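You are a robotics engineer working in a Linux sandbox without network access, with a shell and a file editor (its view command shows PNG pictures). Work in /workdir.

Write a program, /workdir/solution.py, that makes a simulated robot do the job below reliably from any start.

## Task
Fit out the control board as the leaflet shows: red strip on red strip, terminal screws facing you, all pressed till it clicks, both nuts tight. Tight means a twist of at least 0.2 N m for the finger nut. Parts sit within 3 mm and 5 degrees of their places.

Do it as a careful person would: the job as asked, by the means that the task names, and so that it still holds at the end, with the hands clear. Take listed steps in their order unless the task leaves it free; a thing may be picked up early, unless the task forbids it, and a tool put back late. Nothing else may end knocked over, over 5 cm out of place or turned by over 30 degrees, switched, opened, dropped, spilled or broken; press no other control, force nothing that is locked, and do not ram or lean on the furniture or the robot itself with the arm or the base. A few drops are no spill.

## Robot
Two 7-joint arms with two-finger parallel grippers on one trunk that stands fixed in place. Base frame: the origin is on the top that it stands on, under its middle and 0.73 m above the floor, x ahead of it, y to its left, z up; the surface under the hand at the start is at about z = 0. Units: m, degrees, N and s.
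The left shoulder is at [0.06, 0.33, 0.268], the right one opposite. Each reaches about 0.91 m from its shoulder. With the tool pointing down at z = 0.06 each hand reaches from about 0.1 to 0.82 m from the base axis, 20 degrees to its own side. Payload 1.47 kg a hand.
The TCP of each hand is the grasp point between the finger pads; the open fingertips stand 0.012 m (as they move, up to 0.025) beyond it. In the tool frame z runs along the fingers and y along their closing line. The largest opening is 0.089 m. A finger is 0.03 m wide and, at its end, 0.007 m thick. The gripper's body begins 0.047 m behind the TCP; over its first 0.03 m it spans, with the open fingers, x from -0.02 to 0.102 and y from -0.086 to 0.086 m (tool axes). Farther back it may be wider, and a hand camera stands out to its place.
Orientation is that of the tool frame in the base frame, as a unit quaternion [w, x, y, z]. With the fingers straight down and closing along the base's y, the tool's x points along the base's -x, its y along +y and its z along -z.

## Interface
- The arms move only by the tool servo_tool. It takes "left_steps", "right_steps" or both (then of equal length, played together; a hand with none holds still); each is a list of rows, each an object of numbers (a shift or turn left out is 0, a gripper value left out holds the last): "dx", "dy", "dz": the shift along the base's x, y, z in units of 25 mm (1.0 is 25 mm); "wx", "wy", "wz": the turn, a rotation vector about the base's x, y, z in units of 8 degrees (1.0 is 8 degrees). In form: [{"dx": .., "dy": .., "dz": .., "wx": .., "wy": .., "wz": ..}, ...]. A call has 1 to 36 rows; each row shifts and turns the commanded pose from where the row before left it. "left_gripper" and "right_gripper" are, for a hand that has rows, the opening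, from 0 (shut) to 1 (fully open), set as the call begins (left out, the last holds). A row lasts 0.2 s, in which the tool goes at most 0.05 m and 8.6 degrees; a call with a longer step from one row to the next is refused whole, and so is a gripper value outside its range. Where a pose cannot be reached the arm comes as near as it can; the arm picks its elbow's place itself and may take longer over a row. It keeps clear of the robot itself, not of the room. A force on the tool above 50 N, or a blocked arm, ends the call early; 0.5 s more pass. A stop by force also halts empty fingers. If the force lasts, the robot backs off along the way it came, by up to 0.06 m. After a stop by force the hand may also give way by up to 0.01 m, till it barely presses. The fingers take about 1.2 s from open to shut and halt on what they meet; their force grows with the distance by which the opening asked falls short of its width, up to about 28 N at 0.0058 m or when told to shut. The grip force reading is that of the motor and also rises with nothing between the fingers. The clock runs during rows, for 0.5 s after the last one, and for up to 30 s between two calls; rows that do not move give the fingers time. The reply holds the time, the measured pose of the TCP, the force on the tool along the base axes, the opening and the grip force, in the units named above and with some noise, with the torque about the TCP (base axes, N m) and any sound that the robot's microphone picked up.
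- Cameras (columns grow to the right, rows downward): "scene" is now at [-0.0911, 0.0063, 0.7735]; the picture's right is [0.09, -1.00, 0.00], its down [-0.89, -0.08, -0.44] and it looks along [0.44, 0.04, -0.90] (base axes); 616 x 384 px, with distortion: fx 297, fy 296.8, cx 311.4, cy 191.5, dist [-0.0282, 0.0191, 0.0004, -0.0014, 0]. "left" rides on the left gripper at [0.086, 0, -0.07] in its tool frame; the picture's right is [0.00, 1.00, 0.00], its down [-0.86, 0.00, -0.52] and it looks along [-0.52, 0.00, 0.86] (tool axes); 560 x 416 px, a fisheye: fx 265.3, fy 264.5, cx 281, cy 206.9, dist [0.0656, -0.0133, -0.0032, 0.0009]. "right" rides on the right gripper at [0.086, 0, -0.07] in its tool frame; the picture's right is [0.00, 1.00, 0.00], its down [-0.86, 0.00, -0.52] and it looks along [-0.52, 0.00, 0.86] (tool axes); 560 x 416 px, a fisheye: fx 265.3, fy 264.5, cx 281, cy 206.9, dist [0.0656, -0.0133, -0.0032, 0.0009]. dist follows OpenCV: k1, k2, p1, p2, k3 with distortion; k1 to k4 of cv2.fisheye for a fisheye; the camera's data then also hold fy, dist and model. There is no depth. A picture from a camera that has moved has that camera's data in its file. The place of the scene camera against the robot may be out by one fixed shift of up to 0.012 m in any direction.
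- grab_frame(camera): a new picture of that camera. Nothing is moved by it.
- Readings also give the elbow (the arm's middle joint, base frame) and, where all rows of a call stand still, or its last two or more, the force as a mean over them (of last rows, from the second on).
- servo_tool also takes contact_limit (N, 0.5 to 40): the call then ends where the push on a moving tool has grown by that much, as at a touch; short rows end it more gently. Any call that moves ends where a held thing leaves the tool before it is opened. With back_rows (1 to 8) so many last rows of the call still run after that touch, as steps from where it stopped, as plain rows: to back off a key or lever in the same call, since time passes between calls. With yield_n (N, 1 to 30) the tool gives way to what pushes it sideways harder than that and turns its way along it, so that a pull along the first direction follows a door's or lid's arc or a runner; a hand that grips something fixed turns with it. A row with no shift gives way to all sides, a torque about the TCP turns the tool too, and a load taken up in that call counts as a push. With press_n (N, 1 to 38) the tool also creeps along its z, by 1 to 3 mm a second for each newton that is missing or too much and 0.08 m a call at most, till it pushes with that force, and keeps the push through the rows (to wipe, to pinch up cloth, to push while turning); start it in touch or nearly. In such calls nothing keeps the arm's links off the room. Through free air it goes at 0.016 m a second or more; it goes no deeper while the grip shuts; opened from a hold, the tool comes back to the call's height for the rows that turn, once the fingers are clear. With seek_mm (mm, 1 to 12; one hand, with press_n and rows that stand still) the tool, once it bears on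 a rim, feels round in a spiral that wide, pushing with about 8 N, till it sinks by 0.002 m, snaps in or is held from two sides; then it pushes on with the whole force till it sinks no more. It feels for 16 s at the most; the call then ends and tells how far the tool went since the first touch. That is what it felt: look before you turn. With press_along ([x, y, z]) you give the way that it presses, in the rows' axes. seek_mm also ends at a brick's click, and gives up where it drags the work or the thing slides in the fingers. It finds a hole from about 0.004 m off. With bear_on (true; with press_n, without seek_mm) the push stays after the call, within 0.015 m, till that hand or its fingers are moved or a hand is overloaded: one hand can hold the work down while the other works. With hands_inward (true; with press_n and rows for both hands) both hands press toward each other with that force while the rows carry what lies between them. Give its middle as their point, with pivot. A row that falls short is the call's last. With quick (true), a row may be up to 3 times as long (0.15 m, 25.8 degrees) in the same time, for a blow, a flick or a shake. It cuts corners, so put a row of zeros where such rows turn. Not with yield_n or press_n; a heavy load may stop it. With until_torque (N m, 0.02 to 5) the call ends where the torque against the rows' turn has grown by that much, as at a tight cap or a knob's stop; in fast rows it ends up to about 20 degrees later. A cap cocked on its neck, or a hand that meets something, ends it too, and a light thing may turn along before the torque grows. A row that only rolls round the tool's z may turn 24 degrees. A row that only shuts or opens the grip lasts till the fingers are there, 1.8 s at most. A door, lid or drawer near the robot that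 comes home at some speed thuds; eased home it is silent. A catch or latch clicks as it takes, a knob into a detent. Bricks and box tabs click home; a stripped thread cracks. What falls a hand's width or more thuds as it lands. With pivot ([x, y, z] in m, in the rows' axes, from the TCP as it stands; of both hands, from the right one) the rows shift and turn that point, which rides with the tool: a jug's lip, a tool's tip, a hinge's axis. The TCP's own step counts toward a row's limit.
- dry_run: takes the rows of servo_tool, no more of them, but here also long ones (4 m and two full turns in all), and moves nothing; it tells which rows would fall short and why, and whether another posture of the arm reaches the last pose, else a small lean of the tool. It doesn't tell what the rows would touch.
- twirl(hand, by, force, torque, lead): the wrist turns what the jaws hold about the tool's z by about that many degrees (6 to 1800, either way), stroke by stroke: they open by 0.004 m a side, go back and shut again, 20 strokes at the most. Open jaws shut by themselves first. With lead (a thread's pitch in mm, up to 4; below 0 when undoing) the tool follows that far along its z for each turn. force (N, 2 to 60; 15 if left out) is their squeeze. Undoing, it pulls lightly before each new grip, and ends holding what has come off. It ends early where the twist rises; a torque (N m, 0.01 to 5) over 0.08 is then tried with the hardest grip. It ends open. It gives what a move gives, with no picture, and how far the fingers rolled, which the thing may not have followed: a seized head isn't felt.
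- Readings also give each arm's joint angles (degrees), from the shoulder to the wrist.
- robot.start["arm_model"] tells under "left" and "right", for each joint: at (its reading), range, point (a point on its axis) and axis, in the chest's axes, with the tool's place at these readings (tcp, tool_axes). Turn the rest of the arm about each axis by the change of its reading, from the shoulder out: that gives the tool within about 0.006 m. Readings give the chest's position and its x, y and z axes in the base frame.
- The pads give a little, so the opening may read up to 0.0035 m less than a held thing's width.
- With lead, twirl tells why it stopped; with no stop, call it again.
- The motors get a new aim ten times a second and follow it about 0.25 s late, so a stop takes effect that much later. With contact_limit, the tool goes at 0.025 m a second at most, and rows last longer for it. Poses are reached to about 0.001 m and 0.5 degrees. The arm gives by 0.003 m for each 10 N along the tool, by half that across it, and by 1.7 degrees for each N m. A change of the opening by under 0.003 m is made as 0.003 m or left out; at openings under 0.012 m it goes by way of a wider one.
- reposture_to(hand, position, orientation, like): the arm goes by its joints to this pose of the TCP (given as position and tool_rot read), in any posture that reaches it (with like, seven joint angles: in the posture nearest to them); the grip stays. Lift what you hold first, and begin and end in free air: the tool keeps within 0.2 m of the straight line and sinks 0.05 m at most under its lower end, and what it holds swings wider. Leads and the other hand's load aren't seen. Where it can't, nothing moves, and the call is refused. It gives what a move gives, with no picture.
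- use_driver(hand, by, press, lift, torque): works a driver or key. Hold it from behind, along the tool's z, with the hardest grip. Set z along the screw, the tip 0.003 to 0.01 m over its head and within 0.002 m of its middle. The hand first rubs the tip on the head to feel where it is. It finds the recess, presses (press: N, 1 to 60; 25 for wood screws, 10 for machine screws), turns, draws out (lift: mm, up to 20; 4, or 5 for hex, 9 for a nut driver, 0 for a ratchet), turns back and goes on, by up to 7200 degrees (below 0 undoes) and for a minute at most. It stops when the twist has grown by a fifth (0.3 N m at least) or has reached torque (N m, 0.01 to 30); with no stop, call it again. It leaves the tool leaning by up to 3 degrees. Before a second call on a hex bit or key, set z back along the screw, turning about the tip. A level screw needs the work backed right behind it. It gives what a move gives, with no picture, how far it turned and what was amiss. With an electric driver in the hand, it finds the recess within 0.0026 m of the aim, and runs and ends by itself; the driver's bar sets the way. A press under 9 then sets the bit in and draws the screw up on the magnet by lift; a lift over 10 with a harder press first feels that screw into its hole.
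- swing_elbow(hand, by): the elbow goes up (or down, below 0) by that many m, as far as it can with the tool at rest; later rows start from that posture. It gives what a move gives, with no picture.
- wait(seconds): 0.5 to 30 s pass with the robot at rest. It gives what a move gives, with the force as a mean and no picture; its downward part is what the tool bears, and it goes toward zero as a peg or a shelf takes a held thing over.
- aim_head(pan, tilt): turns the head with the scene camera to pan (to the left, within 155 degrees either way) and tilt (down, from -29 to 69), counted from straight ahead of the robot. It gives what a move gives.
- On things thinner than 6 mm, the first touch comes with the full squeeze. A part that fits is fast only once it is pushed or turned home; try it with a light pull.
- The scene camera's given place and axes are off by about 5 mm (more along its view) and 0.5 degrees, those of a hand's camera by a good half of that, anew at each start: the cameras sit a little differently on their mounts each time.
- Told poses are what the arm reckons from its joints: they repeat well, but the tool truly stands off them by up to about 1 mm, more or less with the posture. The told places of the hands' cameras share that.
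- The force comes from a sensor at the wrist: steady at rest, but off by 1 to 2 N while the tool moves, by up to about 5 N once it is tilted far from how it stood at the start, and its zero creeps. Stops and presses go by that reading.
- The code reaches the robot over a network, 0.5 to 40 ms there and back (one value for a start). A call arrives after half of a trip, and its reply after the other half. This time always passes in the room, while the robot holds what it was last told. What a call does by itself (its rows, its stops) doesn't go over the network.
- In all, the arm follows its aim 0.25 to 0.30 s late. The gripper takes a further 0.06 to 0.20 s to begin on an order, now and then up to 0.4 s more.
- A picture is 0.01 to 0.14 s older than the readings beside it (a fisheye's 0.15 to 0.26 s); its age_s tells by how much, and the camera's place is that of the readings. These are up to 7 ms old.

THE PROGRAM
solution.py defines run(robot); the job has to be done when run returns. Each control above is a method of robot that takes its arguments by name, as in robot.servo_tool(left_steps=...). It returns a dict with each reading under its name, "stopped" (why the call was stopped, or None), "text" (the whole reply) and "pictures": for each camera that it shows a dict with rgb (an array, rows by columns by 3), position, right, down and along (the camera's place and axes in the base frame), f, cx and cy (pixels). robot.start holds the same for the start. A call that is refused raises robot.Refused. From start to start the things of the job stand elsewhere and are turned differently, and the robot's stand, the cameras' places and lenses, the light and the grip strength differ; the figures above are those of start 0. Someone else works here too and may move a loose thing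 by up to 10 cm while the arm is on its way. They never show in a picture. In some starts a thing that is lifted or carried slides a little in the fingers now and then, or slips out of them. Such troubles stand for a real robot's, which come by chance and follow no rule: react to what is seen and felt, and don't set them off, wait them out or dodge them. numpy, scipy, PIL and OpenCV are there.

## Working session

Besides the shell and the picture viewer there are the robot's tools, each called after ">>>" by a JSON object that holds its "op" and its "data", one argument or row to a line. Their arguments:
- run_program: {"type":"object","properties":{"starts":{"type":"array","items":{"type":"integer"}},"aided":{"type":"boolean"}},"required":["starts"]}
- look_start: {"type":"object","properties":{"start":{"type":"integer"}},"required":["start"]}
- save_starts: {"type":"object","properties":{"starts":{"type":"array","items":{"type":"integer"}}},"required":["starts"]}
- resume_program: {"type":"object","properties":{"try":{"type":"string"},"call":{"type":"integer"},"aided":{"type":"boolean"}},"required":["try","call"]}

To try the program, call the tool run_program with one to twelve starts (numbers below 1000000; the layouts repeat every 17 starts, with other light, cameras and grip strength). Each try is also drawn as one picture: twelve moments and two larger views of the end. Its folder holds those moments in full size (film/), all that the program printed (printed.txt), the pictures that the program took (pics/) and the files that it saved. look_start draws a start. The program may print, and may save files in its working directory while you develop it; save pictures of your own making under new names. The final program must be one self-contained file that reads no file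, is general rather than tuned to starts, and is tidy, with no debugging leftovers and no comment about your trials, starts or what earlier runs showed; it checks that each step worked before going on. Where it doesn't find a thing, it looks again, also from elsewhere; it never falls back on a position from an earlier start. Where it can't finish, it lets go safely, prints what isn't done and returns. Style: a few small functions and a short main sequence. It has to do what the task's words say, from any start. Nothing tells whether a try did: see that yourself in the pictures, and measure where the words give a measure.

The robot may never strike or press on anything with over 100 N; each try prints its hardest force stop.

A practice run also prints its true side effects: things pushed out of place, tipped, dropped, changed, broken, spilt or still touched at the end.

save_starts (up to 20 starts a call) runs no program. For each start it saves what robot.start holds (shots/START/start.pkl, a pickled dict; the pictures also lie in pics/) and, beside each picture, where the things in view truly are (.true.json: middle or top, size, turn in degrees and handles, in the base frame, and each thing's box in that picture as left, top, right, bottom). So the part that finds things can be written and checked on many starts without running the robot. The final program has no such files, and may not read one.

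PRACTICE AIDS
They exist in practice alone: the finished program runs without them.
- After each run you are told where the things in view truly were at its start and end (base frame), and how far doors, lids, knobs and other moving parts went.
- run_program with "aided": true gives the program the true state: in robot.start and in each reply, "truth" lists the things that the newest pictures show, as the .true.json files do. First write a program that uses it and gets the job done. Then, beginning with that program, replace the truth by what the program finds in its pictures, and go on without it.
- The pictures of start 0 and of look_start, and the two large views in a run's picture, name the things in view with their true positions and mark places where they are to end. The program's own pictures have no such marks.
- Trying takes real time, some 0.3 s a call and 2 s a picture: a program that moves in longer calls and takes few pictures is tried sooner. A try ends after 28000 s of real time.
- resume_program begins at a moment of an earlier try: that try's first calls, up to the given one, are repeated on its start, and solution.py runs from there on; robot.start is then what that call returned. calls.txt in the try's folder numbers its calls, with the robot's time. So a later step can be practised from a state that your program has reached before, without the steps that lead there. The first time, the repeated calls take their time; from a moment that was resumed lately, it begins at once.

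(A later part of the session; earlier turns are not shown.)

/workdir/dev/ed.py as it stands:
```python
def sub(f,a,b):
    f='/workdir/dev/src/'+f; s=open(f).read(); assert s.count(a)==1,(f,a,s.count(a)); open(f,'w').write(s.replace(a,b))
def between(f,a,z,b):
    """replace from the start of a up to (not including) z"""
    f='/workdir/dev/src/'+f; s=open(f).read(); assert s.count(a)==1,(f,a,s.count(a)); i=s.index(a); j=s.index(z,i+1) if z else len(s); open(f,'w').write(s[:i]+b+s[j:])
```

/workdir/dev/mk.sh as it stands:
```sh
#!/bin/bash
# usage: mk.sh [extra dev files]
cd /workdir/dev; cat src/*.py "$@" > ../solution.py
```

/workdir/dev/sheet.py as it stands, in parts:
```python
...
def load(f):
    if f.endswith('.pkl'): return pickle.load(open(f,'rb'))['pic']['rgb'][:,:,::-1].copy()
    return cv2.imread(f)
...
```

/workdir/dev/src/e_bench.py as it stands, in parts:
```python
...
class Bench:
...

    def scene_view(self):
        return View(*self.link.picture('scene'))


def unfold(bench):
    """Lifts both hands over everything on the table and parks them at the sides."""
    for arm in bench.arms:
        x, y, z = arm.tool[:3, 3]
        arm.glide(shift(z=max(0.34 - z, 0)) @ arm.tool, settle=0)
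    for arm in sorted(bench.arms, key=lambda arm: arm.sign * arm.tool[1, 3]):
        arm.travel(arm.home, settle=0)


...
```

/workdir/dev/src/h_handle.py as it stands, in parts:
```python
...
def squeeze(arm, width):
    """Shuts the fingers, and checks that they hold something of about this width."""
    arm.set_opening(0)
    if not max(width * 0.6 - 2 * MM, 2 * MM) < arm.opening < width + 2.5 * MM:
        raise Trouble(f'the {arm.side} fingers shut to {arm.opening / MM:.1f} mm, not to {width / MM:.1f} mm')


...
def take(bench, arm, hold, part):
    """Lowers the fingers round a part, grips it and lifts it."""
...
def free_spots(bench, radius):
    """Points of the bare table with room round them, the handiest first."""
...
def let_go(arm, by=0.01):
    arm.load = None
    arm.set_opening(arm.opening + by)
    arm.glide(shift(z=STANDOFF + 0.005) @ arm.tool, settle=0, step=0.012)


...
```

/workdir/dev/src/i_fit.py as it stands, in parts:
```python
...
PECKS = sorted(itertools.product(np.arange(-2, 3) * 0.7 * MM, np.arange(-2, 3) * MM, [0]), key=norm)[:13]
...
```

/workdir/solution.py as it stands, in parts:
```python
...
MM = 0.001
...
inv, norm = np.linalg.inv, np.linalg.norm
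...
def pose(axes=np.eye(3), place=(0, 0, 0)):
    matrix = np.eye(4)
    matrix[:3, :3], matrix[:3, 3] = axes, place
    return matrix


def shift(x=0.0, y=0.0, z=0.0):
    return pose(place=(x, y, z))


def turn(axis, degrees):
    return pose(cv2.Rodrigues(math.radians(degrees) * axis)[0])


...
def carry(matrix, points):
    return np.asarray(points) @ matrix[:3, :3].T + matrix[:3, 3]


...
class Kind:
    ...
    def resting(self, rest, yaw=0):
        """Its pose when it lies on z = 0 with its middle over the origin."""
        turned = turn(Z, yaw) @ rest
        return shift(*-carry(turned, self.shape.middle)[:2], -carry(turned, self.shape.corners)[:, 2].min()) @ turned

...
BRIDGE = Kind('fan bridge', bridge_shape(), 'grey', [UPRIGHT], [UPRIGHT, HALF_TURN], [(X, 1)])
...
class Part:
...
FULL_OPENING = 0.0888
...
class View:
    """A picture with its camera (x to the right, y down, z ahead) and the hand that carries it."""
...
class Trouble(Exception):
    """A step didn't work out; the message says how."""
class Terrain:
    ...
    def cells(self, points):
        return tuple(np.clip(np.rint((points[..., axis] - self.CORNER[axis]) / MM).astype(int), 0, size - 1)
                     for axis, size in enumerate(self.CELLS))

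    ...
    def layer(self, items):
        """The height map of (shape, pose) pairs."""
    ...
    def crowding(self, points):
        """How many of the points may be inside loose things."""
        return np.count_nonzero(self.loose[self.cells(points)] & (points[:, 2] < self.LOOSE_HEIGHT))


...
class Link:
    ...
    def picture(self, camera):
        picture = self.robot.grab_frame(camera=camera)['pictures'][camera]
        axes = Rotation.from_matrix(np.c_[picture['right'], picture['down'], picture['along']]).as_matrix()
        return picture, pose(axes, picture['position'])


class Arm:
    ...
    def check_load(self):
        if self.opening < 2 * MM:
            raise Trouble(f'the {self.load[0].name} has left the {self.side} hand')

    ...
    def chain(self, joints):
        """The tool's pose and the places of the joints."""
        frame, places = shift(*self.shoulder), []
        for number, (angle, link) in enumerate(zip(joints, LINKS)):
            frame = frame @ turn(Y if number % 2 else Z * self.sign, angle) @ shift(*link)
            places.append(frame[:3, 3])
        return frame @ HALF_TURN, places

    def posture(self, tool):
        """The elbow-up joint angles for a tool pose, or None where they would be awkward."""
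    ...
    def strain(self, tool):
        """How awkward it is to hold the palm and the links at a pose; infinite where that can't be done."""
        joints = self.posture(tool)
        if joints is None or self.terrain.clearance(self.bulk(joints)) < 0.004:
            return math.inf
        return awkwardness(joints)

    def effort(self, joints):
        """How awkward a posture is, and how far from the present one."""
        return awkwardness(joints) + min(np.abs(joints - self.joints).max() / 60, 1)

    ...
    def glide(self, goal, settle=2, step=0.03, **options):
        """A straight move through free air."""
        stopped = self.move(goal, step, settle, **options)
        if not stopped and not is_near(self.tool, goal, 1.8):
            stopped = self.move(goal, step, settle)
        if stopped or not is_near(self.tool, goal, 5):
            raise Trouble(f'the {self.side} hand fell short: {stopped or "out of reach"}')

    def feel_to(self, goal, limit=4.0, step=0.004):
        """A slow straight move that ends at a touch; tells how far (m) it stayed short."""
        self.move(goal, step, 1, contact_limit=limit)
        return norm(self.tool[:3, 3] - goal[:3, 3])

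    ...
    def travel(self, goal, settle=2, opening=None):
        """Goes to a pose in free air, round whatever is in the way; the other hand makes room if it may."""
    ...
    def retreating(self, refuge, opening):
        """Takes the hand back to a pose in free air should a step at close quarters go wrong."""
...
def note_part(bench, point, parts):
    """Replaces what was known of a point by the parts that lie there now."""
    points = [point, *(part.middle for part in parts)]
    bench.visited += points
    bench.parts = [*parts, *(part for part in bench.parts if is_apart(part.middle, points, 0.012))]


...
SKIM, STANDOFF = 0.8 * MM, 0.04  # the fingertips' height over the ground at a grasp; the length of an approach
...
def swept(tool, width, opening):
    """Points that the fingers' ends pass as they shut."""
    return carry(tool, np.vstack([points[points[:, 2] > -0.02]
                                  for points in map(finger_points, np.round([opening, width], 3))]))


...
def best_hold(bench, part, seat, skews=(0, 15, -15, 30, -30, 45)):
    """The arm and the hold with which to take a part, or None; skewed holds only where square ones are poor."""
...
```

```bash
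cd /workdir/dev; cat src/g_plan.py src/h_handle.py
```

```text
# ---------------------------------------------------------------- choosing how to take hold

SKIM, STANDOFF = 0.8 * MM, 0.04  # the fingertips' height over the ground at a grasp; the length of an approach
HOVER, RELEASE = 0.052, 0.006    # the height of a part over its seat before it is fitted; how far the fingers then open


@dataclass
class Hold:
    """A way to take a part: to fit it at once, to pass it to the other hand, or just to move it."""
    purpose: str
    tool: np.ndarray
    width: float
    opening: float
    cost: float


def swept(tool, width, opening):
    """Points that the fingers' ends pass as they shut."""
    return carry(tool, np.vstack([points[points[:, 2] > -0.02]
                                  for points in map(finger_points, np.round([opening, width], 3))]))


def top_holds(terrain, part):
    if part.pose[2, 2] > 0.95:
        upright = shift(*part.pose[:3, 3]) @ turn(Z, bearing(part.pose[:, 0]))
        for twin, (grip, width), slack in itertools.product(part.kind.twins, part.kind.grips, (0.012, 0.006)):
            tool = upright @ twin @ inv(grip)
            if terrain.clearance(swept(tool, width, width + slack), 2) > 0:
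                yield Hold('fit', tool, width, width + slack, 0.006 / slack + grip[2, 3] * 100)


def side_holds(terrain, part, skew):
    """Holds as deep as the ground allows, closing at a skew to one of the part's axes, the hand leaning either way."""
    kind = part.kind
    head = (max(height for _, height in kind.holds) - 1.2) * MM
    twins = kind.twins[:(len(kind.twins) + 1) // 2] if abs(part.pose[2, 2]) > 0.9 else [UPRIGHT]
    for placed, axis in itertools.product([part.pose @ twin for twin in twins], range(3)):
        if abs(placed[2, axis]) > 0.6:
            continue
        points, across = carry(placed, kind.points), bearing(placed[:, axis]) + skew
        span = points @ turn(Z, across)[:3, 0]
        square = skew == 0 and abs(placed[2, axis]) < 0.3
        if square:
            span = kind.points[:, axis]
            faces = [points[np.abs(span - end) < 0.6 * MM] for end in (span.min(), span.max())]
        else:
            faces = [points[np.abs((points - part.middle) @ turn(Z, across)[:3, 1]) < kind.shape.radius / 4]]
        width = np.ptp(span)
        for side, pitch, slack in itertools.product((90, -90), (0, 12, -12, 25, -22, -31, 40, 52), (0.012, 0.006)):
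            if width + slack > 0.08:
                continue
            level = pointing_down(part.middle, across + side)
            tool = level @ turn(Y, pitch) @ shift(z=-fingertip(width))
            moves = np.linspace(-1, 1, 65)[:, None] * max(0.024, kind.shape.radius / 3) * level[:3, 0]
            fingers = swept(tool, width, width + slack)
            lifts = SKIM - terrain.clearance(fingers[fingers[:, 2] < 0.045] + moves[:, None], 2)
            moves = (moves[:, None] + (lifts[:, None] + np.arange(12) * MM)[..., None] * Z).reshape(-1, 3)
            area = np.min([pad_area(carry(inv(tool), face), moves @ tool[:3, :3], width) for face in faces], 0)
            edge = carry(inv(placed) @ tool, [(x, 0, fingertip(width) - back) for x in (-0.015, 0.015)
                                              for back in (0, 0.027)])[:, 2].max() + moves @ placed[:3, 2]
            cost = (30 / (area + 0.1) + 0.02 * norm(moves, axis=1) / MM + 0.006 / slack + abs(pitch) / 40
                    + np.tile(np.arange(12), len(lifts)) * 0.1 + 4 * (axis == 2) + abs(skew) / 10)
            leaves_head = (edge < head) & (axis < 2) & square & (kind is not BRIDGE)
            for purpose, costs in (('move', cost), ('pass', np.where(leaves_head, cost, np.inf))):
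                best = costs.argmin()
                if area[best] > 7 and costs[best] < np.inf:
                    yield Hold(purpose, shift(*moves[best]) @ tool, width, width + slack, costs[best])


def pad_area(face, moves, width):
    """How many square millimetres of a face (tool frame) the pad covers after each of some moves of the tool."""
    face = np.unique(np.round(face[:, ::2] / MM), axis=0) * MM
    return ((np.abs(face[:, 0] - moves[:, :1]) < 0.015) & (face[:, 1] - moves[:, 2:] < fingertip(width))).sum(1)


def seatings(arm, kind, grip, width, seat):
    """The turns of the part with which the arm can bring it to its seat, with their cost, the easiest first."""
    options = []
    for twin in kind.twins:
        tool = seat @ twin @ inv(grip)
        strain = max(arm.strain(shift(z=height) @ tool) for height in (0, HOVER))
        if strain < math.inf:
            options.append((strain + 10 * (arm.terrain.clearance(swept(tool, width, width + RELEASE), 2) < 0), twin))
    return sorted(options, key=lambda option: option[0])


def receiving_grips(taker, kind, given, width, seat):
    """The grips in which a hand can take a part from the other one and then fit it: (cost, grip, width)."""
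    found = []
    for number, (grip, own_width) in enumerate(kind.grips):
        places = seatings(taker, kind, grip, own_width, seat)
        if places and not hands_clash(inv(given), round(width + 0.01, 3), inv(grip), round(own_width + 0.01, 3)):
            found.append((places[0][0] + 2 * abs(grip[1, :3] @ given[1, :3]) + number // 2, grip, own_width))
    return sorted(found, key=lambda entry: entry[0])


def leads_on(arm, part, hold, seat):
    """Whether the arm can make a hold and go on from it as intended."""
    grip = inv(hold.tool) @ part.pose
    if arm.strain(hold.tool) + arm.strain(shift(z=STANDOFF) @ hold.tool) == math.inf:
        return False
    if hold.purpose == 'fit':
        return bool(seatings(arm, part.kind, grip, hold.width, seat))
    return hold.purpose == 'move' or bool(receiving_grips(arm.other, part.kind, grip, hold.width, seat))


def best_hold(bench, part, seat, skews=(0, 15, -15, 30, -30, 45)):
    """The arm and the hold with which to take a part, or None; skewed holds only where square ones are poor."""
    terrain, best = bench.terrain, (math.inf, None)
    for skew in skews:
        options = []
        for hold in itertools.chain(top_holds(terrain, part) if skew == 0 else (), side_holds(terrain, part, skew)):
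            points = np.vstack([swept(hold.tool, hold.width, hold.opening), *[carry(hold.tool, PALM_POINTS)] * 20])
            cost = (hold.cost + {'fit': 0, 'pass': 6, 'move': 12}[hold.purpose] + min(terrain.crowding(points) / 30, 10)
                    + sum(6 / (1 + (offset(hold.tool, miss) ** 2).sum() / 200) for miss in bench.misses))
            options += [(cost + arm.effort(joints), arm, hold) for arm in bench.arms
                        if (joints := arm.posture(hold.tool)) is not None]
        for cost, arm, hold in sorted(options, key=lambda option: option[0]):
            if cost < best[0] and leads_on(arm, part, hold, seat):
                best = cost, (arm, hold)
        if best[0] < 19 + abs(skew) / 10:
            break
    return best[1]


# ---------------------------------------------------------------- taking, moving and passing parts

def squeeze(arm, width):
    """Shuts the fingers, and checks that they hold something of about this width."""
    arm.set_opening(0)
    if not max(width * 0.6 - 2 * MM, 2 * MM) < arm.opening < width + 2.5 * MM:
        raise Trouble(f'the {arm.side} fingers shut to {arm.opening / MM:.1f} mm, not to {width / MM:.1f} mm')


def aim(bench, kind, seat):
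    """Brings a hand over a loose part and looks again until it is sure of it. Gives the arm, the hold and the part."""
    view, guesses = find(bench, kind)
    views = [view]
    for _ in range(4):
        part = guesses[0]
        map_loose(bench, views, [part.item])
        plan = best_hold(bench, part, seat)
        if plan is None:
            raise Trouble(f'no hand can get hold of the {kind.name}')
        arm, hold = plan
        arm.travel(shift(z=STANDOFF) @ hold.tool, opening=min(hold.width + 0.035, FULL_OPENING))
        views = [view, arm.look()]
        guesses = identify(bench, views, guesses[:3])
        note_part(bench, part.middle, guesses[:1])
        if not guesses or guesses[0].kind is not kind:
            raise Trouble(f'the {kind.name} is no longer where it was seen')
        seen = guesses[0]
        change = min((offset(part.pose, seen.pose @ twin) for twin in kind.twins), key=norm)
        spin = 0 if kind.twins is ROUND and part.pose[2, 2] ** 2 > 0.9 else (part.pose[:3, :3] @ change[3:])[2]
        if norm(seen.middle - part.middle) < 2 * MM and abs(spin) < 5 and norm(change[3:]) < 16:
            motion = shift(*(seen.middle - part.middle)[:2]) @ about(part.middle, turn(Z, spin))
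            hold.tool = motion @ hold.tool
            return arm, hold, Part(kind, motion @ part.pose)
    raise Trouble(f'the pictures of the {kind.name} do not agree')


def take(bench, arm, hold, part):
    """Lowers the fingers round a part, grips it and lifts it."""
    bench.misses.append(hold.tool)
    with arm.retreating(shift(z=STANDOFF) @ hold.tool, hold.opening):
        arm.glide(shift(z=STANDOFF * 0.7) @ hold.tool, opening=hold.opening)
        if arm.feel_to(hold.tool) > 2 * MM:
            raise Trouble(f'the fingers met something on their way to the {part.kind.name}')
        squeeze(arm, hold.width)
        grip = inv(pose(hold.tool[:3, :3], arm.tool[:3, 3])) @ part.pose
        arm.load, arm.lying = (part.kind, shift(y=-carry(grip, part.kind.shape.middle)[1]) @ grip), part.pose
        arm.glide(shift(z=STANDOFF + 0.005) @ arm.aim, settle=0, step=0.012)
    arm.check_load()
    bench.misses.pop()
    note_part(bench, part.middle, [])


def free_spots(bench, radius):
    """Points of the bare table with room round them, the handiest first."""
    terrain = bench.terrain
    room = cv2.distanceTransform(np.uint8(~terrain.loose & (terrain.heights == 0)), cv2.DIST_L2, 3) * MM
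    points = np.mgrid[0.16:0.46:0.015, -0.48:0.48:0.015, :1].T.reshape(-1, 3)
    spare = room[terrain.cells(points)] - radius
    cost = -np.minimum(spare, 0.035) * 12 + np.abs(points[:, 0] - 0.28) + np.abs(points[:, 1]) * 0.3
    return points[spare > 0.005][np.argsort(cost[spare > 0.005])]


def set_down(bench, arm, seat):
    """Puts the held part on the bare table, as it lay before, at a place from which it can be taken and fitted."""
    kind, grip = arm.load
    lying = kind.resting(arm.lying)
    options = []
    for rank, spot in enumerate(free_spots(bench, kind.shape.radius * (0.4 if kind is BRIDGE else 1))[:200:4]):
        for yaw in range(0, 360, 20):
            part = Part(kind, shift(*spot) @ turn(Z, yaw) @ lying)
            joints = arm.posture(part.pose @ inv(grip))
            if joints is not None:
                options.append((rank / 15 + arm.effort(joints) + bench.chance.random() / 2, part))
    for _, part in sorted(options, key=lambda option: option[0]):
        tool = part.pose @ inv(grip)
        points = np.vstack([carry(part.pose, kind.points), swept(tool, arm.opening, arm.opening + 0.012)])
        if (bench.terrain.heights[bench.terrain.cells(points)].any() or bench.terrain.crowding(points)
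                or arm.strain(tool) + arm.strain(shift(z=STANDOFF + 0.005) @ tool) == math.inf):
            continue
        plan = best_hold(bench, part, seat, skews=(0,))
        if plan and plan[1].purpose != 'move':
            arm.travel(shift(z=STANDOFF + 0.005) @ tool, settle=0)
            arm.feel_to(shift(z=3 * MM) @ tool, 3)
            arm.feel_to(shift(z=-MM) @ tool, 3, MM)
            let_go(arm)
            bench.terrain.loose |= bench.terrain.layer([part.item]) > 0
            return note_part(bench, part.middle, [part])
    raise Trouble(f'there is no room to put the {kind.name} down')


def let_go(arm, by=0.01):
    arm.load = None
    arm.set_opening(arm.opening + by)
    arm.glide(shift(z=STANDOFF + 0.005) @ arm.tool, settle=0, step=0.012)


def meeting(bench, arm, relations):
    """A pose for a hand, low over the bare table, at which the other one can take up one of some lists of poses
    (in the first hand's frame). The lists come with a cost; gives the pose and the number of the list."""
    other, options = arm.other, []
    for _ in range(3000):
        x, y, z, side, pitch, roll = bench.chance.uniform((0.14, -0.25, 0.08, 0, -100, -40), (0.45, 0.25, 0.22, 360, 100, 40))
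        tool = pointing_down((x, y, z), side, pitch) @ turn(X, roll)
        if tool[1, 2] * arm.sign < -0.2 or (joints := arm.posture(tool)) is None:
            continue
        over_board = (np.abs(carry(inv(bench.board), (x, y, 0))[:2]) < (0.11, 0.145)).all()
        for number, (cost, poses) in enumerate(relations):
            if (tool @ poses[0])[2, 2] < 0.2 and (facing := other.posture(tool @ poses[0])) is not None:
                options.append((cost + arm.effort(joints) + other.effort(facing) + 2 * over_board + 10 * z, number, tool, joints))
    for _, number, tool, joints in sorted(options, key=lambda option: option[0]):
        postures = [other.posture(tool @ step) for step in relations[number][1]]
        if (all(facing is not None and other.can_pass(facing) for facing in postures)
                and arm.gap_to(joints, postures[0]) > 0.005 and all(
                    arm.posture(tool @ shift(z=-back)) is not None and arm.can_pass(arm.posture(tool @ shift(z=-back)))
                    for back in (0, 0.05))):
            return tool, number
    raise Trouble('the hands find no place to meet')


def gauge(holder, views, leeway):
    """Corrects the held part's pose in the fingers, in which it may have slid or turned, from pictures."""
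    part, hands = holder.held, [arm.fingers for arm in (holder, holder.other)]
    patches = [Patch(view, part.middle, part.kind.shape.radius * 1.6, past_fingers=False) for view in views]
    motion, _ = refine(patches, [part.item], pose(holder.tool[:3, :3], part.middle), leeway, (3.2, 2.1, 1.2, 0.7), hands)
    holder.load = part.kind, inv(holder.tool) @ motion @ part.pose


def hand_over(bench, giver, seat):
    """Passes the held part to the other hand, which takes it by its head. Gives that arm."""
    taker, (kind, given) = giver.other, giver.load
    grips = receiving_grips(taker, kind, given, giver.opening, seat)
    tool, number = meeting(bench, giver, [(cost, [given @ inv(grip) @ shift(z=-back) for back in (0.06, 0)])
                                          for cost, grip, _ in grips])
    _, grip, width = grips[number]
    giver.travel(tool)
    with giver.keeping_still():
        taker.travel(giver.held.pose @ inv(grip) @ shift(z=-0.06), settle=0)
    taker.glide(giver.held.pose @ inv(grip) @ shift(z=-0.03), settle=3, opening=width + 0.035)
    giver.check_load()
    gauge(giver, [giver.look(), taker.look()], (3, 1, 3, 1, 8, 1))
    goals = (giver.held.pose @ inv(grip) @ shift(z=-back * MM) for back in np.arange(0, 3, 0.5))
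    goal = next((goal for goal in goals if not hands_clash(giver.tool, round(giver.opening, 3), goal, round(width, 3))), None)
    if goal is None:
        raise Trouble(f'too little of the {kind.name} stands out of the fingers')
    with taker.retreating(goal @ shift(z=-0.06), width + 0.01):
        taker.glide(goal @ shift(z=-0.018), opening=width + 0.01)
        if taker.feel_to(goal) > 2 * MM:
            raise Trouble(f'the fingers met something on their way to the {kind.name}')
        squeeze(taker, width)
    taker.load, taker.lying, giver.load = (kind, inv(goal) @ giver.held.pose), UPRIGHT, None
    giver.set_opening(giver.opening + 0.012)
    giver.glide(giver.tool @ shift(z=-0.05), settle=3, step=0.012, opening=FULL_OPENING)
    taker.check_load()
    gauge(taker, [giver.look(), taker.look()], (2, 0, 2, 0, 1, 0))
    return taker


def fetch(bench, kind, seat):
    """Gets a part into a hand in a grip in which it can be fitted. Gives that arm."""
    for _ in range(4):
        arm, hold, part = aim(bench, kind, seat)
        take(bench, arm, hold, part)
        if hold.purpose == 'move':
            set_down(bench, arm, seat)
        else:
            return arm if hold.purpose == 'fit' else hand_over(bench, arm, seat)
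    raise Trouble(f'the {kind.name} cannot be laid so that it can be fitted')
```

```bash
cd /workdir/dev; cat src/i_fit.py src/j_main.py hook.py lib.py ed.py
```

```text
# ---------------------------------------------------------------- fitting the parts

PECKS = sorted(itertools.product(np.arange(-2, 3) * 0.7 * MM, np.arange(-2, 3) * MM, [0]), key=norm)[:13]
NUT_TORQUE, THREAD_PITCH = 0.3, 1.0


def track_board(bench, arm, point):
    """Corrects the board's pose from a picture of the place round a point. Tells how far the point was out."""
    view, before = arm.look(), bench.board
    wide, close = Patch(view, point, 0.1, Z, 0.0012), Patch(view, point, 0.07)
    for patch in (wide, close):
        patch.usable &= ~grow(patch.render([arm.held.item] if arm.load else [])[0] > 0, 3)
    whole = Shape([solid.moved(placed) for shape, placed in bench.fitted for solid in shape.solids])
    _, match, placed = search(wide, whole, [before], slide=0.02)[0]
    if match > 0.4:
        pivot = pose(before[:3, :3], point)
        bench.board = refine([close], [(whole, placed)], pivot, (3, 3, 0, 0, 0, 2))[0] @ placed
    else:
        for hand in (arm, arm.other):
            hand.park()
        bench.board = spot_board(bench)
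    bench.redraw()
    return norm(carry(bench.board @ inv(before), point) - point) if match > 0.4 else math.inf


def line_up(bench, arm, socket):
    """Brings the held part over its socket. Gives the socket, turned as the part will sit in it."""
    kind, grip = arm.load
    for _ in range(4):
        options = seatings(arm, kind, grip, arm.opening, bench.board @ socket)
        if not options:
            raise Trouble(f'the {arm.side} hand cannot bring the {kind.name} to its place')
        turned = socket @ options[0][1]
        arm.travel(shift(z=HOVER) @ bench.board @ turned @ inv(grip), settle=3)
        arm.check_load()
        if track_board(bench, arm, carry(bench.board, socket[:3, 3])) < 5 * MM:
            return turned
    raise Trouble('the board is not where it was seen')


def level(arm, seat):
    """How many millimetres the held part stands over its seat."""
    return (arm.held.pose - seat)[2, 3] / MM


def enter(arm, seat, rim, lead):
    """Dabs the part onto the rim of its socket at one point after another, till it sinks in by more than its lead."""
    goal = seat @ inv(arm.load[1])
    for peck in PECKS:
        over, under = (shift(*peck) @ shift(z=height * MM) @ goal for height in (rim + 2, rim - 4))
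        arm.glide(over, settle=1, step=0.012)
        if arm.move(under, 0.0015, 3):
            break
        arm.aim = under
        if level(arm, seat) < rim - lead:
            return
        arm.glide(over, settle=0, step=0.003)
    raise Trouble(f'the {arm.load[0].name} does not go into its place')


def press_home(arm, seat):
    """Presses ever harder, till the part clicks."""
    clicks = arm.link.clicks
    for force in (10, 20, 28, 34):
        arm.press(force)
        if arm.link.clicks > clicks:
            break
    arm.press(1)
    if arm.link.clicks == clicks:
        raise Trouble(f'the {arm.load[0].name} does not click')


def slide_home(arm, seat):
    """Lowers the part along the studs till it rests."""
    arm.feel_to(shift(z=(2 - level(arm, seat)) * MM) @ arm.aim)
    arm.press(5)
    arm.press(1, 3)
    if abs(level(arm, seat)) > 3:
        raise Trouble(f'the {arm.load[0].name} does not come to rest at its place')


def screw_home(arm, seat):
    """Starts the nut on its thread and turns it till it is tight."""
    arm.press(4)
    arm.servo([{'wz': -2}] * 6 + [{}], press_n=4)
    arm.press(1, 4)
    for _ in range(5):
        stopped = arm.link.call('twirl', hand=arm.side, by=720, force=15, torque=NUT_TORQUE, lead=THREAD_PITCH)['stopped']
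        arm.aim = arm.tool
        if stopped:
            break
    if 'torque asked' not in (stopped or '') or abs(level(arm, seat)) > 2.5:
        arm.load = None
        raise Trouble(f'the nut does not come tight: {stopped}')


@dataclass
class Step:
    kind: Kind
    place: tuple  # of the part's foot in the board's frame (mm)
    rim: float    # how far over that place the part meets the rim of its socket (mm)
    lead: float   # how much lower it must get, under a light push, to be in (mm)
    finish: object

    @property
    def socket(self):
        return shift(*np.array(self.place) * MM)


LEAFLET = (
    [Step(kind, (*place, 12.3), 6.5, 2, press_home)
     for kind, place in zip([BLUE_DRIVER] * 4 + [GOLD_DRIVER] * 2, DRIVER_SOCKETS)]
    + [Step(RADIO, (*RADIO_SOCKET, 12.3), 5.9, 0.2, press_home)]
    + [Step(kind, (*place, 12.4), 5.5, 0.2, press_home) for kind, place in zip(FUSES, FUSE_SOCKETS)]
    + [Step(TERMINAL, (*place, 10.5), 7.2, 1.6, press_home) for place in TERMINAL_SOCKETS]
    + [Step(PILLAR, (*place, RAIL_TOP), STUD_TOP - RAIL_TOP, 2, slide_home) for place in STUDS]
    + [Step(BRIDGE, (STUDS[0][0], 0, 40.4), STUD_TOP - 40.4, 1.6, slide_home)]
    + [Step(NUT, (*place, 44.2), STUD_TOP - 44.2, 0.8, screw_home) for place in STUDS])


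def fit_part(bench, step):
    arm = fetch(bench, step.kind, bench.board @ step.socket)
    socket = line_up(bench, arm, step.socket)
    seat = bench.board @ socket
    with arm.retreating(arm.aim, arm.opening + RELEASE):
        enter(arm, seat, step.rim, step.lead)
        step.finish(arm, seat)
    bench.fitted.append((step.kind.shape, socket))
    bench.redraw()
    with contextlib.suppress(Trouble):
        let_go(arm, RELEASE)


# ---------------------------------------------------------------- the job

def recover(bench, seat):
    """Empties both hands after a step has gone wrong."""
    bench.link.call('wait', seconds=1)
    for arm in bench.arms:
        if arm.load:
            try:
                arm.check_load()
            except Trouble:
                arm.load, bench.views = None, []
            else:
                set_down(bench, arm, seat)


def persist(bench, step, attempts=8):
    for attempt in range(attempts):
        try:
            recover(bench, bench.board @ step.socket) if attempt else None
            return fit_part(bench, step)
        except Trouble as trouble:
            print(f'{step.kind.name}: {trouble}')
    raise Trouble(f'{attempts} attempts at the {step.kind.name} have failed')


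def run(robot):
    bench, steps = Bench(robot), list(LEAFLET)
    try:
        prepare(bench)
        while steps:
            persist(bench, steps[0])
            steps.pop(0)
    except Trouble as trouble:
        print(f'Stopped: {trouble}. Not fitted: {", ".join(step.kind.name for step in steps)}.')
    for arm in bench.arms:
        with contextlib.suppress(Trouble):
            arm.park()


# ======== development hook (not part of the final program)
import pickle as _pk, time as _tm, sys as _sys, io as _io, zlib as _zl
np.set_printoptions(precision=3, suppress=True, linewidth=200)
cv2.setNumThreads(1)
class Recorder:
    def __init__(self, robot):
        self.r, self.Refused, self.start = robot, robot.Refused, robot.start
        self.f = open('log.pkl', 'wb'); self.t0 = _tm.time(); self.truth = robot.start.get('truth'); self.tag = ''; self.things = {}; self.n = 0
        self.put('start', {}, robot.start)
    def put(self, name, args, reply):
        fr = _sys._getframe(2); stack = []
        while fr and len(stack) < 12:
            stack.append(fr.f_code.co_name); fr = fr.f_back
        reply = dict(reply)
        reply['pictures'] = {k: {**p, 'rgb': cv2.imencode('.png', np.asarray(p['rgb']))[1]} for k, p in (reply.get('pictures') or {}).items()}
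        _pk.dump(dict(name=name, args=args, reply=reply, real=_tm.time() - self.t0, cpu=_tm.process_time(), stack=stack, tag=self.tag, n=self.n), self.f); self.f.flush()
    def note(self, what, **data):
        _pk.dump(dict(name='note', what=what, data=data, tag=self.tag, n=self.n), self.f); self.f.flush()
    def __getattr__(self, name):
        def call(**args):
            self.n += 1
            try: reply = getattr(self.r, name)(**args)
            except self.Refused as e:
                self.put(name, args, dict(refused=str(e))); raise
            if reply.get('truth') is not None: self.truth = reply['truth']
            self.put(name, args, reply); return reply
        return call
_NAMED = {**{k.name: k for k in KINDS}, **{k.name + '.s': k.shape for k in KINDS}, 'BOARD': BOARD, 'TRAY': TRAY}
def _name(o): return next(k for k, v in _NAMED.items() if v is o)
def checkpoint(bench, label):
    t = bench.terrain; rec = bench.link.robot
    d = dict(board=bench.board, fitted=[(_name(s), p) for s, p in bench.fitted], scenery=[(_name(s), p) for s, p in bench.scenery], visited=bench.visited,
             parts=[(p.kind.name, p.pose) for p in bench.parts], misses=bench.misses, strange=t.strange > 0, loose=t.loose, n=rec.n,
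             rng=bench.chance.bit_generator.state, aims=[a.aim for a in bench.arms], lying=[a.lying for a in bench.arms], arms=[(a.eye, a.load and (a.load[0].name, a.load[1])) for a in bench.arms], readings={k: v for k, v in bench.link.readings.items() if k not in ('pictures',)})
    if getattr(bench, '_saved', None) is not bench.views:
        bench._saved, bench._vf = bench.views, f'views_{rec.n}.pkl'
        open(bench._vf, 'wb').write(_zl.compress(_pk.dumps([{**v.__dict__, 'rgb': v.rgb.astype(np.float16)} for v in bench.views]), 1))
    d['views'] = bench._vf
    open(f'cp_{label}.pkl', 'wb').write(_zl.compress(_pk.dumps(d), 1))
    print(f'[{label}] call {rec.n} t={bench.link.readings["time_s"]:.0f} real={_tm.time() - rec.t0:.0f} cpu={_tm.process_time():.0f}', flush=True)
def restore(bench, folder, label, readings=False):
    d = _pk.loads(_zl.decompress(open(f'{folder}/cp_{label}.pkl', 'rb').read()))
    bench.board, bench.visited, bench.misses = d['board'], d['visited'], d['misses']
    bench.fitted, bench.scenery = ([(_NAMED[s], p) for s, p in d[k]] for k in ('fitted', 'scenery'))
    bench.parts = [Part(_NAMED[k], p) for k, p in d['parts']]
    bench.redraw(); bench.terrain.set_strange(d['strange']); bench.terrain.loose = d['loose']
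    for a, (eye, load) in zip(bench.arms, d['arms']): a.eye, a.load = eye, load and (_NAMED[load[0]], load[1])
    bench.views = []
    for v in _pk.loads(_zl.decompress(open(f'{folder}/{d["views"]}', 'rb').read())):
        w = View.__new__(View); w.__dict__.update(v); w.rgb = w.rgb.astype(np.float32); bench.views.append(w)
    if readings: bench.link.readings = d['readings']
    return d
def _sheet(name, patches, *scenes):
    rows = []
    for scene in ((), *scenes):
        row = []
        for P in patches:
            k = max(1, 300 // P.size); im = np.clip(cv2.resize(P.rgb * (.5 + .5 * P.usable[..., None]).astype(np.float32), None, fx=k, fy=k, interpolation=cv2.INTER_CUBIC), 0, 255)
            im = (255 * (im / 255) ** .7).astype(np.uint8)[:, :, ::-1].copy()
            if scene:
                t = P.render(scene, k)[0]; e = (t != np.roll(t, 1, 0)) | (t != np.roll(t, 1, 1)); im[e] = im[e] * .4 + np.array([255, 255, 0]) * .6
            row.append(cv2.resize(im, (300, 300), interpolation=cv2.INTER_AREA))
        rows.append(np.hstack(row))
    cv2.imwrite(name, np.hstack(rows), [cv2.IMWRITE_JPEG_QUALITY, 90])
_gauge = gauge
def gauge(holder, views, *a, **k):
    before = holder.load[1]; rec = holder.link.robot
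    rec.note('gauge', side=holder.side, kind=holder.load[0].name, grip=before, hands=[(x.tool, x.opening) for x in (holder, holder.other)], eyes={x.side: x.eye for x in (holder, holder.other)})
    try: return _gauge(holder, views, *a, **k)
    finally:
        if holder.load:
            kind, grip = holder.load; c = pose(place=carry(before, kind.shape.middle))
            print('   gauge', rec.n, holder.side, offset(c, grip @ inv(before) @ c).round(1))
            _sheet(f'g_{rec.n:04d}.jpg', [Patch(v, holder.held.middle, kind.shape.radius * 1.8, past_fingers=False) for v in views], [holder.held.item, holder.fingers, holder.other.fingers])
_take = take
def take(bench, arm, hold, part):
    print('   take', bench.link.robot.n, part.kind.name, (part.middle / MM).round(), arm.side, hold.purpose, 'pitch', round(math.degrees(math.asin(hold.tool[2, 0]))), flush=True)
    return _take(bench, arm, hold, part)
def _wrap(name, before=None, after=None):
    f = globals()[name]
    def g(*a, **k):
        ctx = before(*a, **k) if before else None; out = ok = None
        try: out = f(*a, **k); ok = True; return out
        finally:
            if after: after(ctx, ok, out, *a, **k)
    globals()[name] = g
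def _st(arm, seat):
    d = (arm.held.pose - seat)[:3, 3] / MM
    return f'{d.round(1)} tool{(arm.tool[:3, :2].T @ d).round(1)} F{arm.reading("ft_force").round(0)} o{arm.opening / MM:.1f}'
_wrap('enter', lambda arm, *a: arm.link.robot.n, lambda n, ok, out, arm, seat, *a: print('   enter', n, arm.side, 'ok' if ok else 'FAIL', 'pecks', (arm.link.robot.n - n + 1) // 3, _st(arm, seat), flush=True))
def _fin(n, ok, out, arm, seat): print('   finish', n, 'ok' if ok else 'FAIL', 'calls', arm.link.robot.n - n, arm.load and _st(arm, seat), flush=True)
for _n in ('press_home', 'slide_home', 'screw_home'):
    _old = globals()[_n]; _wrap(_n, lambda arm, *a: arm.link.robot.n, _fin)
    for _s in LEAFLET:
        if _s.finish is _old: _s.finish = globals()[_n]
_last = {}
def _keep(ctx, ok, out, *a, **k): _last['search'] = out and out[0][:2]; _last['patch'] = a[0]
_wrap('search', None, _keep)
def _tb(b, ok, out, bench, arm, point):
    rec = bench.link.robot; rec.note('board', pose=bench.board, side=arm.side, load=arm.load and (arm.load[0].name, arm.load[1]), eye=arm.eye)
    at = pose(b[:3, :3], point); print('   track', rec.n, offset(at, bench.board @ inv(b) @ at)[[0, 1, 5]].round(1), 'match', round(_last['search'][1], 2), flush=True)
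_wrap('track_board', lambda bench, *a: bench.board, _tb)
def _cp(bench, step, *a, **k): checkpoint(bench, f's{next(i for i, s in enumerate(LEAFLET) if s is step)}')
_wrap('persist', _cp)
def _prep(ctx, ok, out, bench): bench.link.robot.note('prepared', board=bench.board, eyes={a.side: a.eye for a in bench.arms})
_wrap('prepare', None, _prep)
_run = run
def run(robot):
    robot = Recorder(robot)
    try: _run(robot)
    finally: print('END calls', robot.n, 'real', round(_tm.time() - robot.t0), 'cpu', round(_tm.process_time()))
import pickle,time,glob,os,sys,json
for _f in sorted(glob.glob('/workdir/dev/src/*.py')): exec(compile(open(_f).read(),_f,'exec'))
np.set_printoptions(precision=3,suppress=True,linewidth=200); cv2.setNumThreads(1)
class FakeRobot:
    Refused=Exception
    def __init__(s,start): s.start=start
def fake(s=0):
    link=Link(FakeRobot(pickle.load(open(f'/workdir/shots/{s}/start.pkl','rb')))); t=Terrain(); L,R=Arm(link,'left',t),Arm(link,'right',t); L.other,R.other=R,L; return L,R
def overlay(P,items,scale=4,edges=True):
    im=np.clip(cv2.resize(P.rgb*(.5+.5*P.usable[...,None]).astype(np.float32),None,fx=scale,fy=scale,interpolation=cv2.INTER_CUBIC),0,255); im=(255*(im/255)**.8).astype(np.uint8)[:,:,::-1].copy()
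    if edges and items:
        t=P.render(items,scale)[0]; e=(t!=np.roll(t,1,0))|(t!=np.roll(t,1,1)); im[e]=(im[e]*.35+np.array([255,255,0])*.65)
    return im
def label(im,t,size=None):
    if size: im=cv2.resize(im,(size,size),interpolation=cv2.INTER_AREA if im.shape[0]>size else cv2.INTER_LINEAR)
    for i,l in enumerate(t.split('\n')):
        cv2.putText(im,l,(3,14+15*i),0,.45,(0,0,0),3); cv2.putText(im,l,(3,14+15*i),0,.45,(255,255,255),1)
    return im
def tile(ims,out,cols,size=None):
    size=size or max(i.shape[0] for i in ims); ims=[cv2.resize(i,(size,size),interpolation=cv2.INTER_AREA if i.shape[0]>size else cv2.INTER_LINEAR) for i in ims]
    while len(ims)%cols: ims.append(ims[0]*0)
    cv2.imwrite('/workdir/v/'+out,np.vstack([np.hstack(ims[i:i+cols]) for i in range(0,len(ims),cols)]))
def readlog(run,start="*"):
    f=open(glob.glob(f'/workdir/runs/{run:03d}_start{start}/log.pkl')[0],'rb'); out=[]
    while True:
        try: out.append(pickle.load(f))
        except Exception: return out
        e=out[-1]
        if e['name']=='grab_frame' and 'refused' not in e['reply']: e['reply']={**last,**e['reply']}
        elif e['name']!='note' and 'time_s' in e['reply']: last=e['reply']
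def toview(e,eye=None):
    cam=e['args']['camera']; p=dict(e['reply']['pictures'][cam]); p['rgb']=cv2.imdecode(p['rgb'],1); r=e['reply']
    camera=pose(Rotation.from_matrix(np.c_[p['right'],p['down'],p['along']]).as_matrix(),p['position'])
    if cam=='scene': v=View(p,camera)
    else:
        tool=pose((camera@inv(CAMERA_MOUNT))[:3,:3],r[cam+'_position']); v=View(p,tool@(CAMERA_MOUNT if eye is None else eye[cam]),tool,r[cam+'_opening'])
    v.side=cam; v.truth=r.get('truth'); v.raw=p['rgb']; v.read=r; v.tag=e['tag']; return v
def frames(log,tag=None): return [e for e in log if e['name']=='grab_frame' and (tag is None or e['tag']==tag)]
def calib(run,st):
    f=f'/workdir/v/cal_{run}_{st}.pkl'
    if os.path.exists(f): return pickle.load(open(f,'rb'))
    log=readlog(run,st); board=[e for e in log if e['name']=='note' and e['what']=='board'][0]['data']['pose']; eye={}
    for sd in ('right','left'):
        V=[toview(e) for e in frames(log,'cal') if e['args']['camera']==sd]; t=time.time()
        eye[sd],board=calibrate(V,board); print(st,sd,offset(pose(),eye[sd]@inv(CAMERA_MOUNT)),board[:2,3]*1000,round(bearing(board[:,0]),2),round(time.time()-t))
    pickle.dump((eye,board),open(f,'wb')); return eye,board
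NAMES={'blue motor driver':BLUE_DRIVER,'gold motor driver':GOLD_DRIVER,'radio module':RADIO,'ten amp fuse':FUSES[0],'fifteen amp fuse':FUSES[1],'twenty amp fuse':FUSES[2],'terminal block':TERMINAL,'bridge pillar':PILLAR,'fan bridge':BRIDGE,'finger nut':NUT}
RUNS=[(8,3),(8,5),(8,12)]+[(9,s) for s in (1,2,4,7,9,10,13,14,15)]
def offline(run,st,mapit=True):
    eye,board=calib(run,st); log=readlog(run,st); b=Bench(FakeRobot(log[0]['reply'])); b.board=board; b.fitted=[(BOARD,pose())]; b.redraw(); b.log=log; b.eye=eye
    for a in b.arms:
        a.eye=eye[a.side]; j=a.posture(a.home); r=b.link.readings; r[a.side+'_joint angles']=j; r[a.side+'_position']=a.home[:3,3]; r[a.side+'_tool_rot']=np.roll(Rotation.from_matrix(a.home[:3,:3]).as_quat(),1)
    b.views=[toview(e,eye) for e in frames(log,'survey')]
    b.truth={}
    for v in b.views:
        for t in v.truth or []: b.truth[t['name'],tuple(t['centre'])]=t
    b.truth=list(b.truth.values())
    if mapit: find_tray(b); map_strange(b); map_loose(b,b.views)
    return b
def truepose(t):
    kind=NAMES[t['name']]; y=t['yaw']
    r,a={BLUE_DRIVER:(0,90),GOLD_DRIVER:(0,90),RADIO:(0,90),BRIDGE:(0,90),TERMINAL:(0,90)}.get(kind,(0,-90))
    pl=kind.resting(kind.rests[r],y+a); return shift(*(np.array(t['centre'])-carry(pl,kind.shape.middle))[:2],.004*(t['centre'][2]-carry(pl,kind.shape.middle)[2]>.003))@pl
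def seat_of(b,kind):
    x,y,z={BLUE_DRIVER:(34,42,12.3),GOLD_DRIVER:(34,-70,12.3),RADIO:(-6,-42,12.3),TERMINAL:(-40,-42,10.5),PILLAR:(34,96,14.4),BRIDGE:(34,0,40.4),NUT:(34,-96,44.2)}.get(kind,(-36,46,12.4))
    return b.board@shift(x*MM,y*MM,z*MM)
KN={k.name:k for k in KINDS}
def gauge_cases(run,st):
    log=readlog(run,st); out=[]
    for i,e in enumerate(log):
        if e['name']=='note' and e['what']=='gauge':
            d=e['data']; fr=[x for x in log[i-2:i] if x['name']=='grab_frame']
            if len(fr)<2: continue
            tool=d['hands'][0][0]; c=carry(tool@d['grip'],KN[d['kind']].shape.middle)
            T=[t for x in fr for t in x['reply'].get('truth') or [] if norm(np.array(t['centre'])-c)<.015]
            out.append(dict(id=f'{run}:{st}:{e["n"]}',frames=fr,truth=T[0] if T else None,second='gauge' in [x.get('what') for x in log[i-10:i]],**d))
    return out
import zlib
class Halt(BaseException): pass
class Replayer:
    class Refused(Exception): pass
    def __init__(s,log,n,until):
        s.E={e['n']:e for e in log if e['name']!='note'}; s.n=n; s.until=until; s.start=s.reply(max(k for k in s.E if k<=n and 'time_s' in s.E[k]['reply']))
    def reply(s,n):
        r=dict(s.E[n]['reply']); r['pictures']={k:{**p,'rgb':cv2.imdecode(p['rgb'],1)} for k,p in r.get('pictures',{}).items()}; return r
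    def __getattr__(s,name):
        def call(**a):
            s.n+=1
            if s.n>s.until or s.n not in s.E or s.E[s.n]['name']!=name: raise Halt(f'{s.n} {name} {s.E.get(s.n,{}).get("name")}')
            if 'refused' in s.E[s.n]['reply']: raise s.Refused(s.E[s.n]['reply']['refused'])
            return s.reply(s.n)
        return call
_NAMED = {**{k.name: k for k in KINDS}, **{k.name + '.s': k.shape for k in KINDS}, 'BOARD': BOARD, 'TRAY': TRAY}
def at_step(run,st,k,until=10**9,log=None):
    """bench at the checkpoint before step k, with a robot that replays the log"""
    folder=f'/workdir/runs/{run:03d}_start{st}'; d=pickle.loads(zlib.decompress(open(f'{folder}/cp_s{k}.pkl','rb').read())); log=log or readlog(run,st)
    b=Bench(Replayer(log,d['n'],until)); b.log=log
    b.board,b.visited,b.misses=d['board'],d['visited'],d['misses']
    b.fitted,b.scenery=([(_NAMED[s],p) for s,p in d[x]] for x in('fitted','scenery')); b.parts=[Part(_NAMED[x],p) for x,p in d['parts']]
    b.redraw(); b.terrain.set_strange(d['strange']); b.terrain.loose=d['loose']
    for a,(eye,load) in zip(b.arms,d['arms']): a.eye=eye
    if 'rng' in d: b.chance.bit_generator.state=d['rng']
    for a,aim in zip(b.arms,d.get('aims',())): a.aim=aim
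    for v in pickle.loads(zlib.decompress(open(f'{folder}/{d["views"]}','rb').read())):
        w=View.__new__(View); w.__dict__.update(v); w.rgb=w.rgb.astype(np.float32); b.views.append(w)
    return b
def goto(b,n):
    r=b.link.robot; r.n=n; b.link.readings=r.reply(max(k for k in r.E if k<=n and 'time_s' in r.E[k]['reply']))
    for a in b.arms: a.aim=a.tool
def locals_of(name):
    tb=sys.exc_info()[2]; out=None
    while tb:
        if tb.tb_frame.f_code.co_name==name: out=tb.tb_frame.f_locals
        tb=tb.tb_next
    return out
def terrain_pic(b,out,marks=()):
    t=b.terrain; im=np.uint8(np.dstack([np.clip(t.known*4000,0,255),t.loose*255,np.clip(t.strange*1500,0,255)]))
    for p in marks: c=t.cells(np.asarray(p)); cv2.circle(im,(int(c[1]),int(c[0])),6,(255,255,255),2)
    cv2.imwrite('/workdir/v/'+out,cv2.resize(im[::-1,::-1][150:,100:-100],None,fx=.7,fy=.7,interpolation=cv2.INTER_AREA))
def sub(f,a,b):
    f='/workdir/dev/src/'+f; s=open(f).read(); assert s.count(a)==1,(f,a,s.count(a)); open(f,'w').write(s.replace(a,b))
def between(f,a,z,b):
    """replace from the start of a up to (not including) z"""
    f='/workdir/dev/src/'+f; s=open(f).read(); assert s.count(a)==1,(f,a,s.count(a)); i=s.index(a); j=s.index(z,i+1) if z else len(s); open(f,'w').write(s[:i]+b+s[j:])
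```

```bash
cd /workdir/dev; cat > /tmp/e.py <<'EOF'
from ed import *
sub('h_handle.py', """        arm, hold = plan
        arm.travel(shift(z=STANDOFF) @ hold.tool, opening=min(hold.width + 0.035, FULL_OPENING))
""", """        arm, hold = plan
        with bench.attempting(hold):
            arm.travel(shift(z=STANDOFF) @ hold.tool, opening=min(hold.width + 0.035, FULL_OPENING))
""")
between('h_handle.py', "def take(", "def free_spots", '''def take(bench, arm, hold, part):
    """Lowers the fingers round a part, grips it and lifts it."""
    with bench.attempting(hold), arm.retreating(shift(z=STANDOFF) @ hold.tool, hold.opening):
        arm.glide(shift(z=STANDOFF * 0.7) @ hold.tool, opening=hold.opening)
        if arm.feel_to(hold.tool) > 2 * MM:
            raise Trouble(f'the fingers met something on their way to the {part.kind.name}')
        squeeze(arm, hold.width)
        grip = inv(pose(hold.tool[:3, :3], arm.tool[:3, 3])) @ part.pose
        arm.load, arm.lying = (part.kind, shift(y=-carry(grip, part.kind.shape.middle)[1]) @ grip), part.pose
        arm.glide(shift(z=STANDOFF + 0.005) @ arm.aim, settle=0, step=0.012)
        arm.check_load()
    note_part(bench, part.middle, [])


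''')
sub('e_bench.py', """    def scene_view(self):
        return View(*self.link.picture('scene'))
""", """    def scene_view(self):
        return View(*self.link.picture('scene'))

    @contextlib.contextmanager
    def attempting(self, hold):
        \"\"\"Remembers a hold that goes wrong, so that the next one chosen is a different one.\"\"\"
        try:
            yield
        except Trouble:
            self.misses.append(hold.tool)
            raise
""")
between('h_handle.py', "def set_down(", "def let_go", '''def resting_places(bench, arm):
    """The places on the bare table at which the arm can put its part down as it lay before, the handiest first."""
    kind, grip = arm.load
    lying, terrain, options = kind.resting(arm.lying), bench.terrain, []
    for rank, spot in enumerate(free_spots(bench, kind.shape.radius * (0.4 if kind is BRIDGE else 1))[:240:4]):
        for yaw in range(0, 360, 20):
            part = Part(kind, shift(*spot) @ turn(Z, yaw) @ lying)
            joints = arm.posture(part.pose @ inv(grip))
            if joints is not None:
                options.append((rank / 15 + arm.effort(joints) + bench.chance.random() / 2, part))
    for _, part in sorted(options, key=lambda option: option[0]):
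        tool = part.pose @ inv(grip)
        points = np.vstack([carry(part.pose, kind.points), swept(tool, arm.opening, arm.opening + 0.012)])
        if not (terrain.heights[terrain.cells(points)].any() or terrain.crowding(points)
                or arm.strain(tool) + arm.strain(shift(z=STANDOFF + 0.005) @ tool) == math.inf):
            yield part


def set_down(bench, arm, seat):
    """Puts the held part on the bare table, if it can at a place from which it can be taken and fitted."""
    def is_handy(part):
        plan = best_hold(bench, part, seat, skews=(0,))
        return plan and plan[1].purpose != 'move'

    grip, places = arm.load[1], list(itertools.islice(resting_places(bench, arm), 12))
    for part in itertools.chain(filter(is_handy, places), places):
        tool = part.pose @ inv(grip)
        try:
            arm.travel(shift(z=STANDOFF + 0.005) @ tool, settle=0)
        except Trouble:
            arm.check_load()
            continue
        arm.feel_to(shift(z=3 * MM) @ tool, 3)
        arm.feel_to(shift(z=-MM) @ tool, 3, MM)
        bench.terrain.loose |= bench.terrain.layer([part.item]) > 0
        note_part(bench, part.middle, [part])
        return let_go(arm)
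    raise Trouble(f'there is no room to put the {arm.load[0].name} down')


''')
sub('i_fit.py', "6.5, 2, press_home)", "6.5, 2.6, press_home)")
sub('i_fit.py', """    goal = seat @ inv(arm.load[1])
    for peck in PECKS:
""", """    goal = seat @ inv(arm.load[1])
    if arm.feel_to(shift(z=(rim + 3) * MM) @ goal, step=0.005) > 2 * MM:
        raise Trouble(f'something is in the way of the {arm.load[0].name}')
    for peck in PECKS:
""")
EOF
PYTHONPATH=. python3 /tmp/e.py
python3 - <<'EOF'
s=open('/workdir/dev/hook.py').read()
s=s.replace("cv2.setNumThreads(1)\n","""cv2.setNumThreads(1)
_say, _detail, _troubles = print, open('detail.txt', 'w'), []
def print(*a, **k):
    _say(*a, file=_detail, flush=True)
    if not str(a[0]).startswith((' ', '[')): _troubles.append(' '.join(map(str, a)))
""",1)
s=s.replace("finally: print('END calls', robot.n, 'real', round(_tm.time() - robot.t0), 'cpu', round(_tm.process_time()))",
"""finally:
        _say(len(_troubles), 'troubles;', _troubles and _troubles[-1][:150], 'calls', robot.n, 'real', round(_tm.time() - robot.t0), 'cpu', round(_tm.process_time()))
        print('[END] calls', robot.n, 'real', round(_tm.time() - robot.t0), 'cpu', round(_tm.process_time()))""")
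open('/workdir/dev/hook.py','w').write(s)
EOF
./mk.sh hook.py; python3 -c "import ast;ast.parse(open('/workdir/solution.py').read())"; free -m
```

```text
               total        used        free      shared  buff/cache   available
Mem:            3984         313        3477          13         417        3670
Swap:              0           0           0
```

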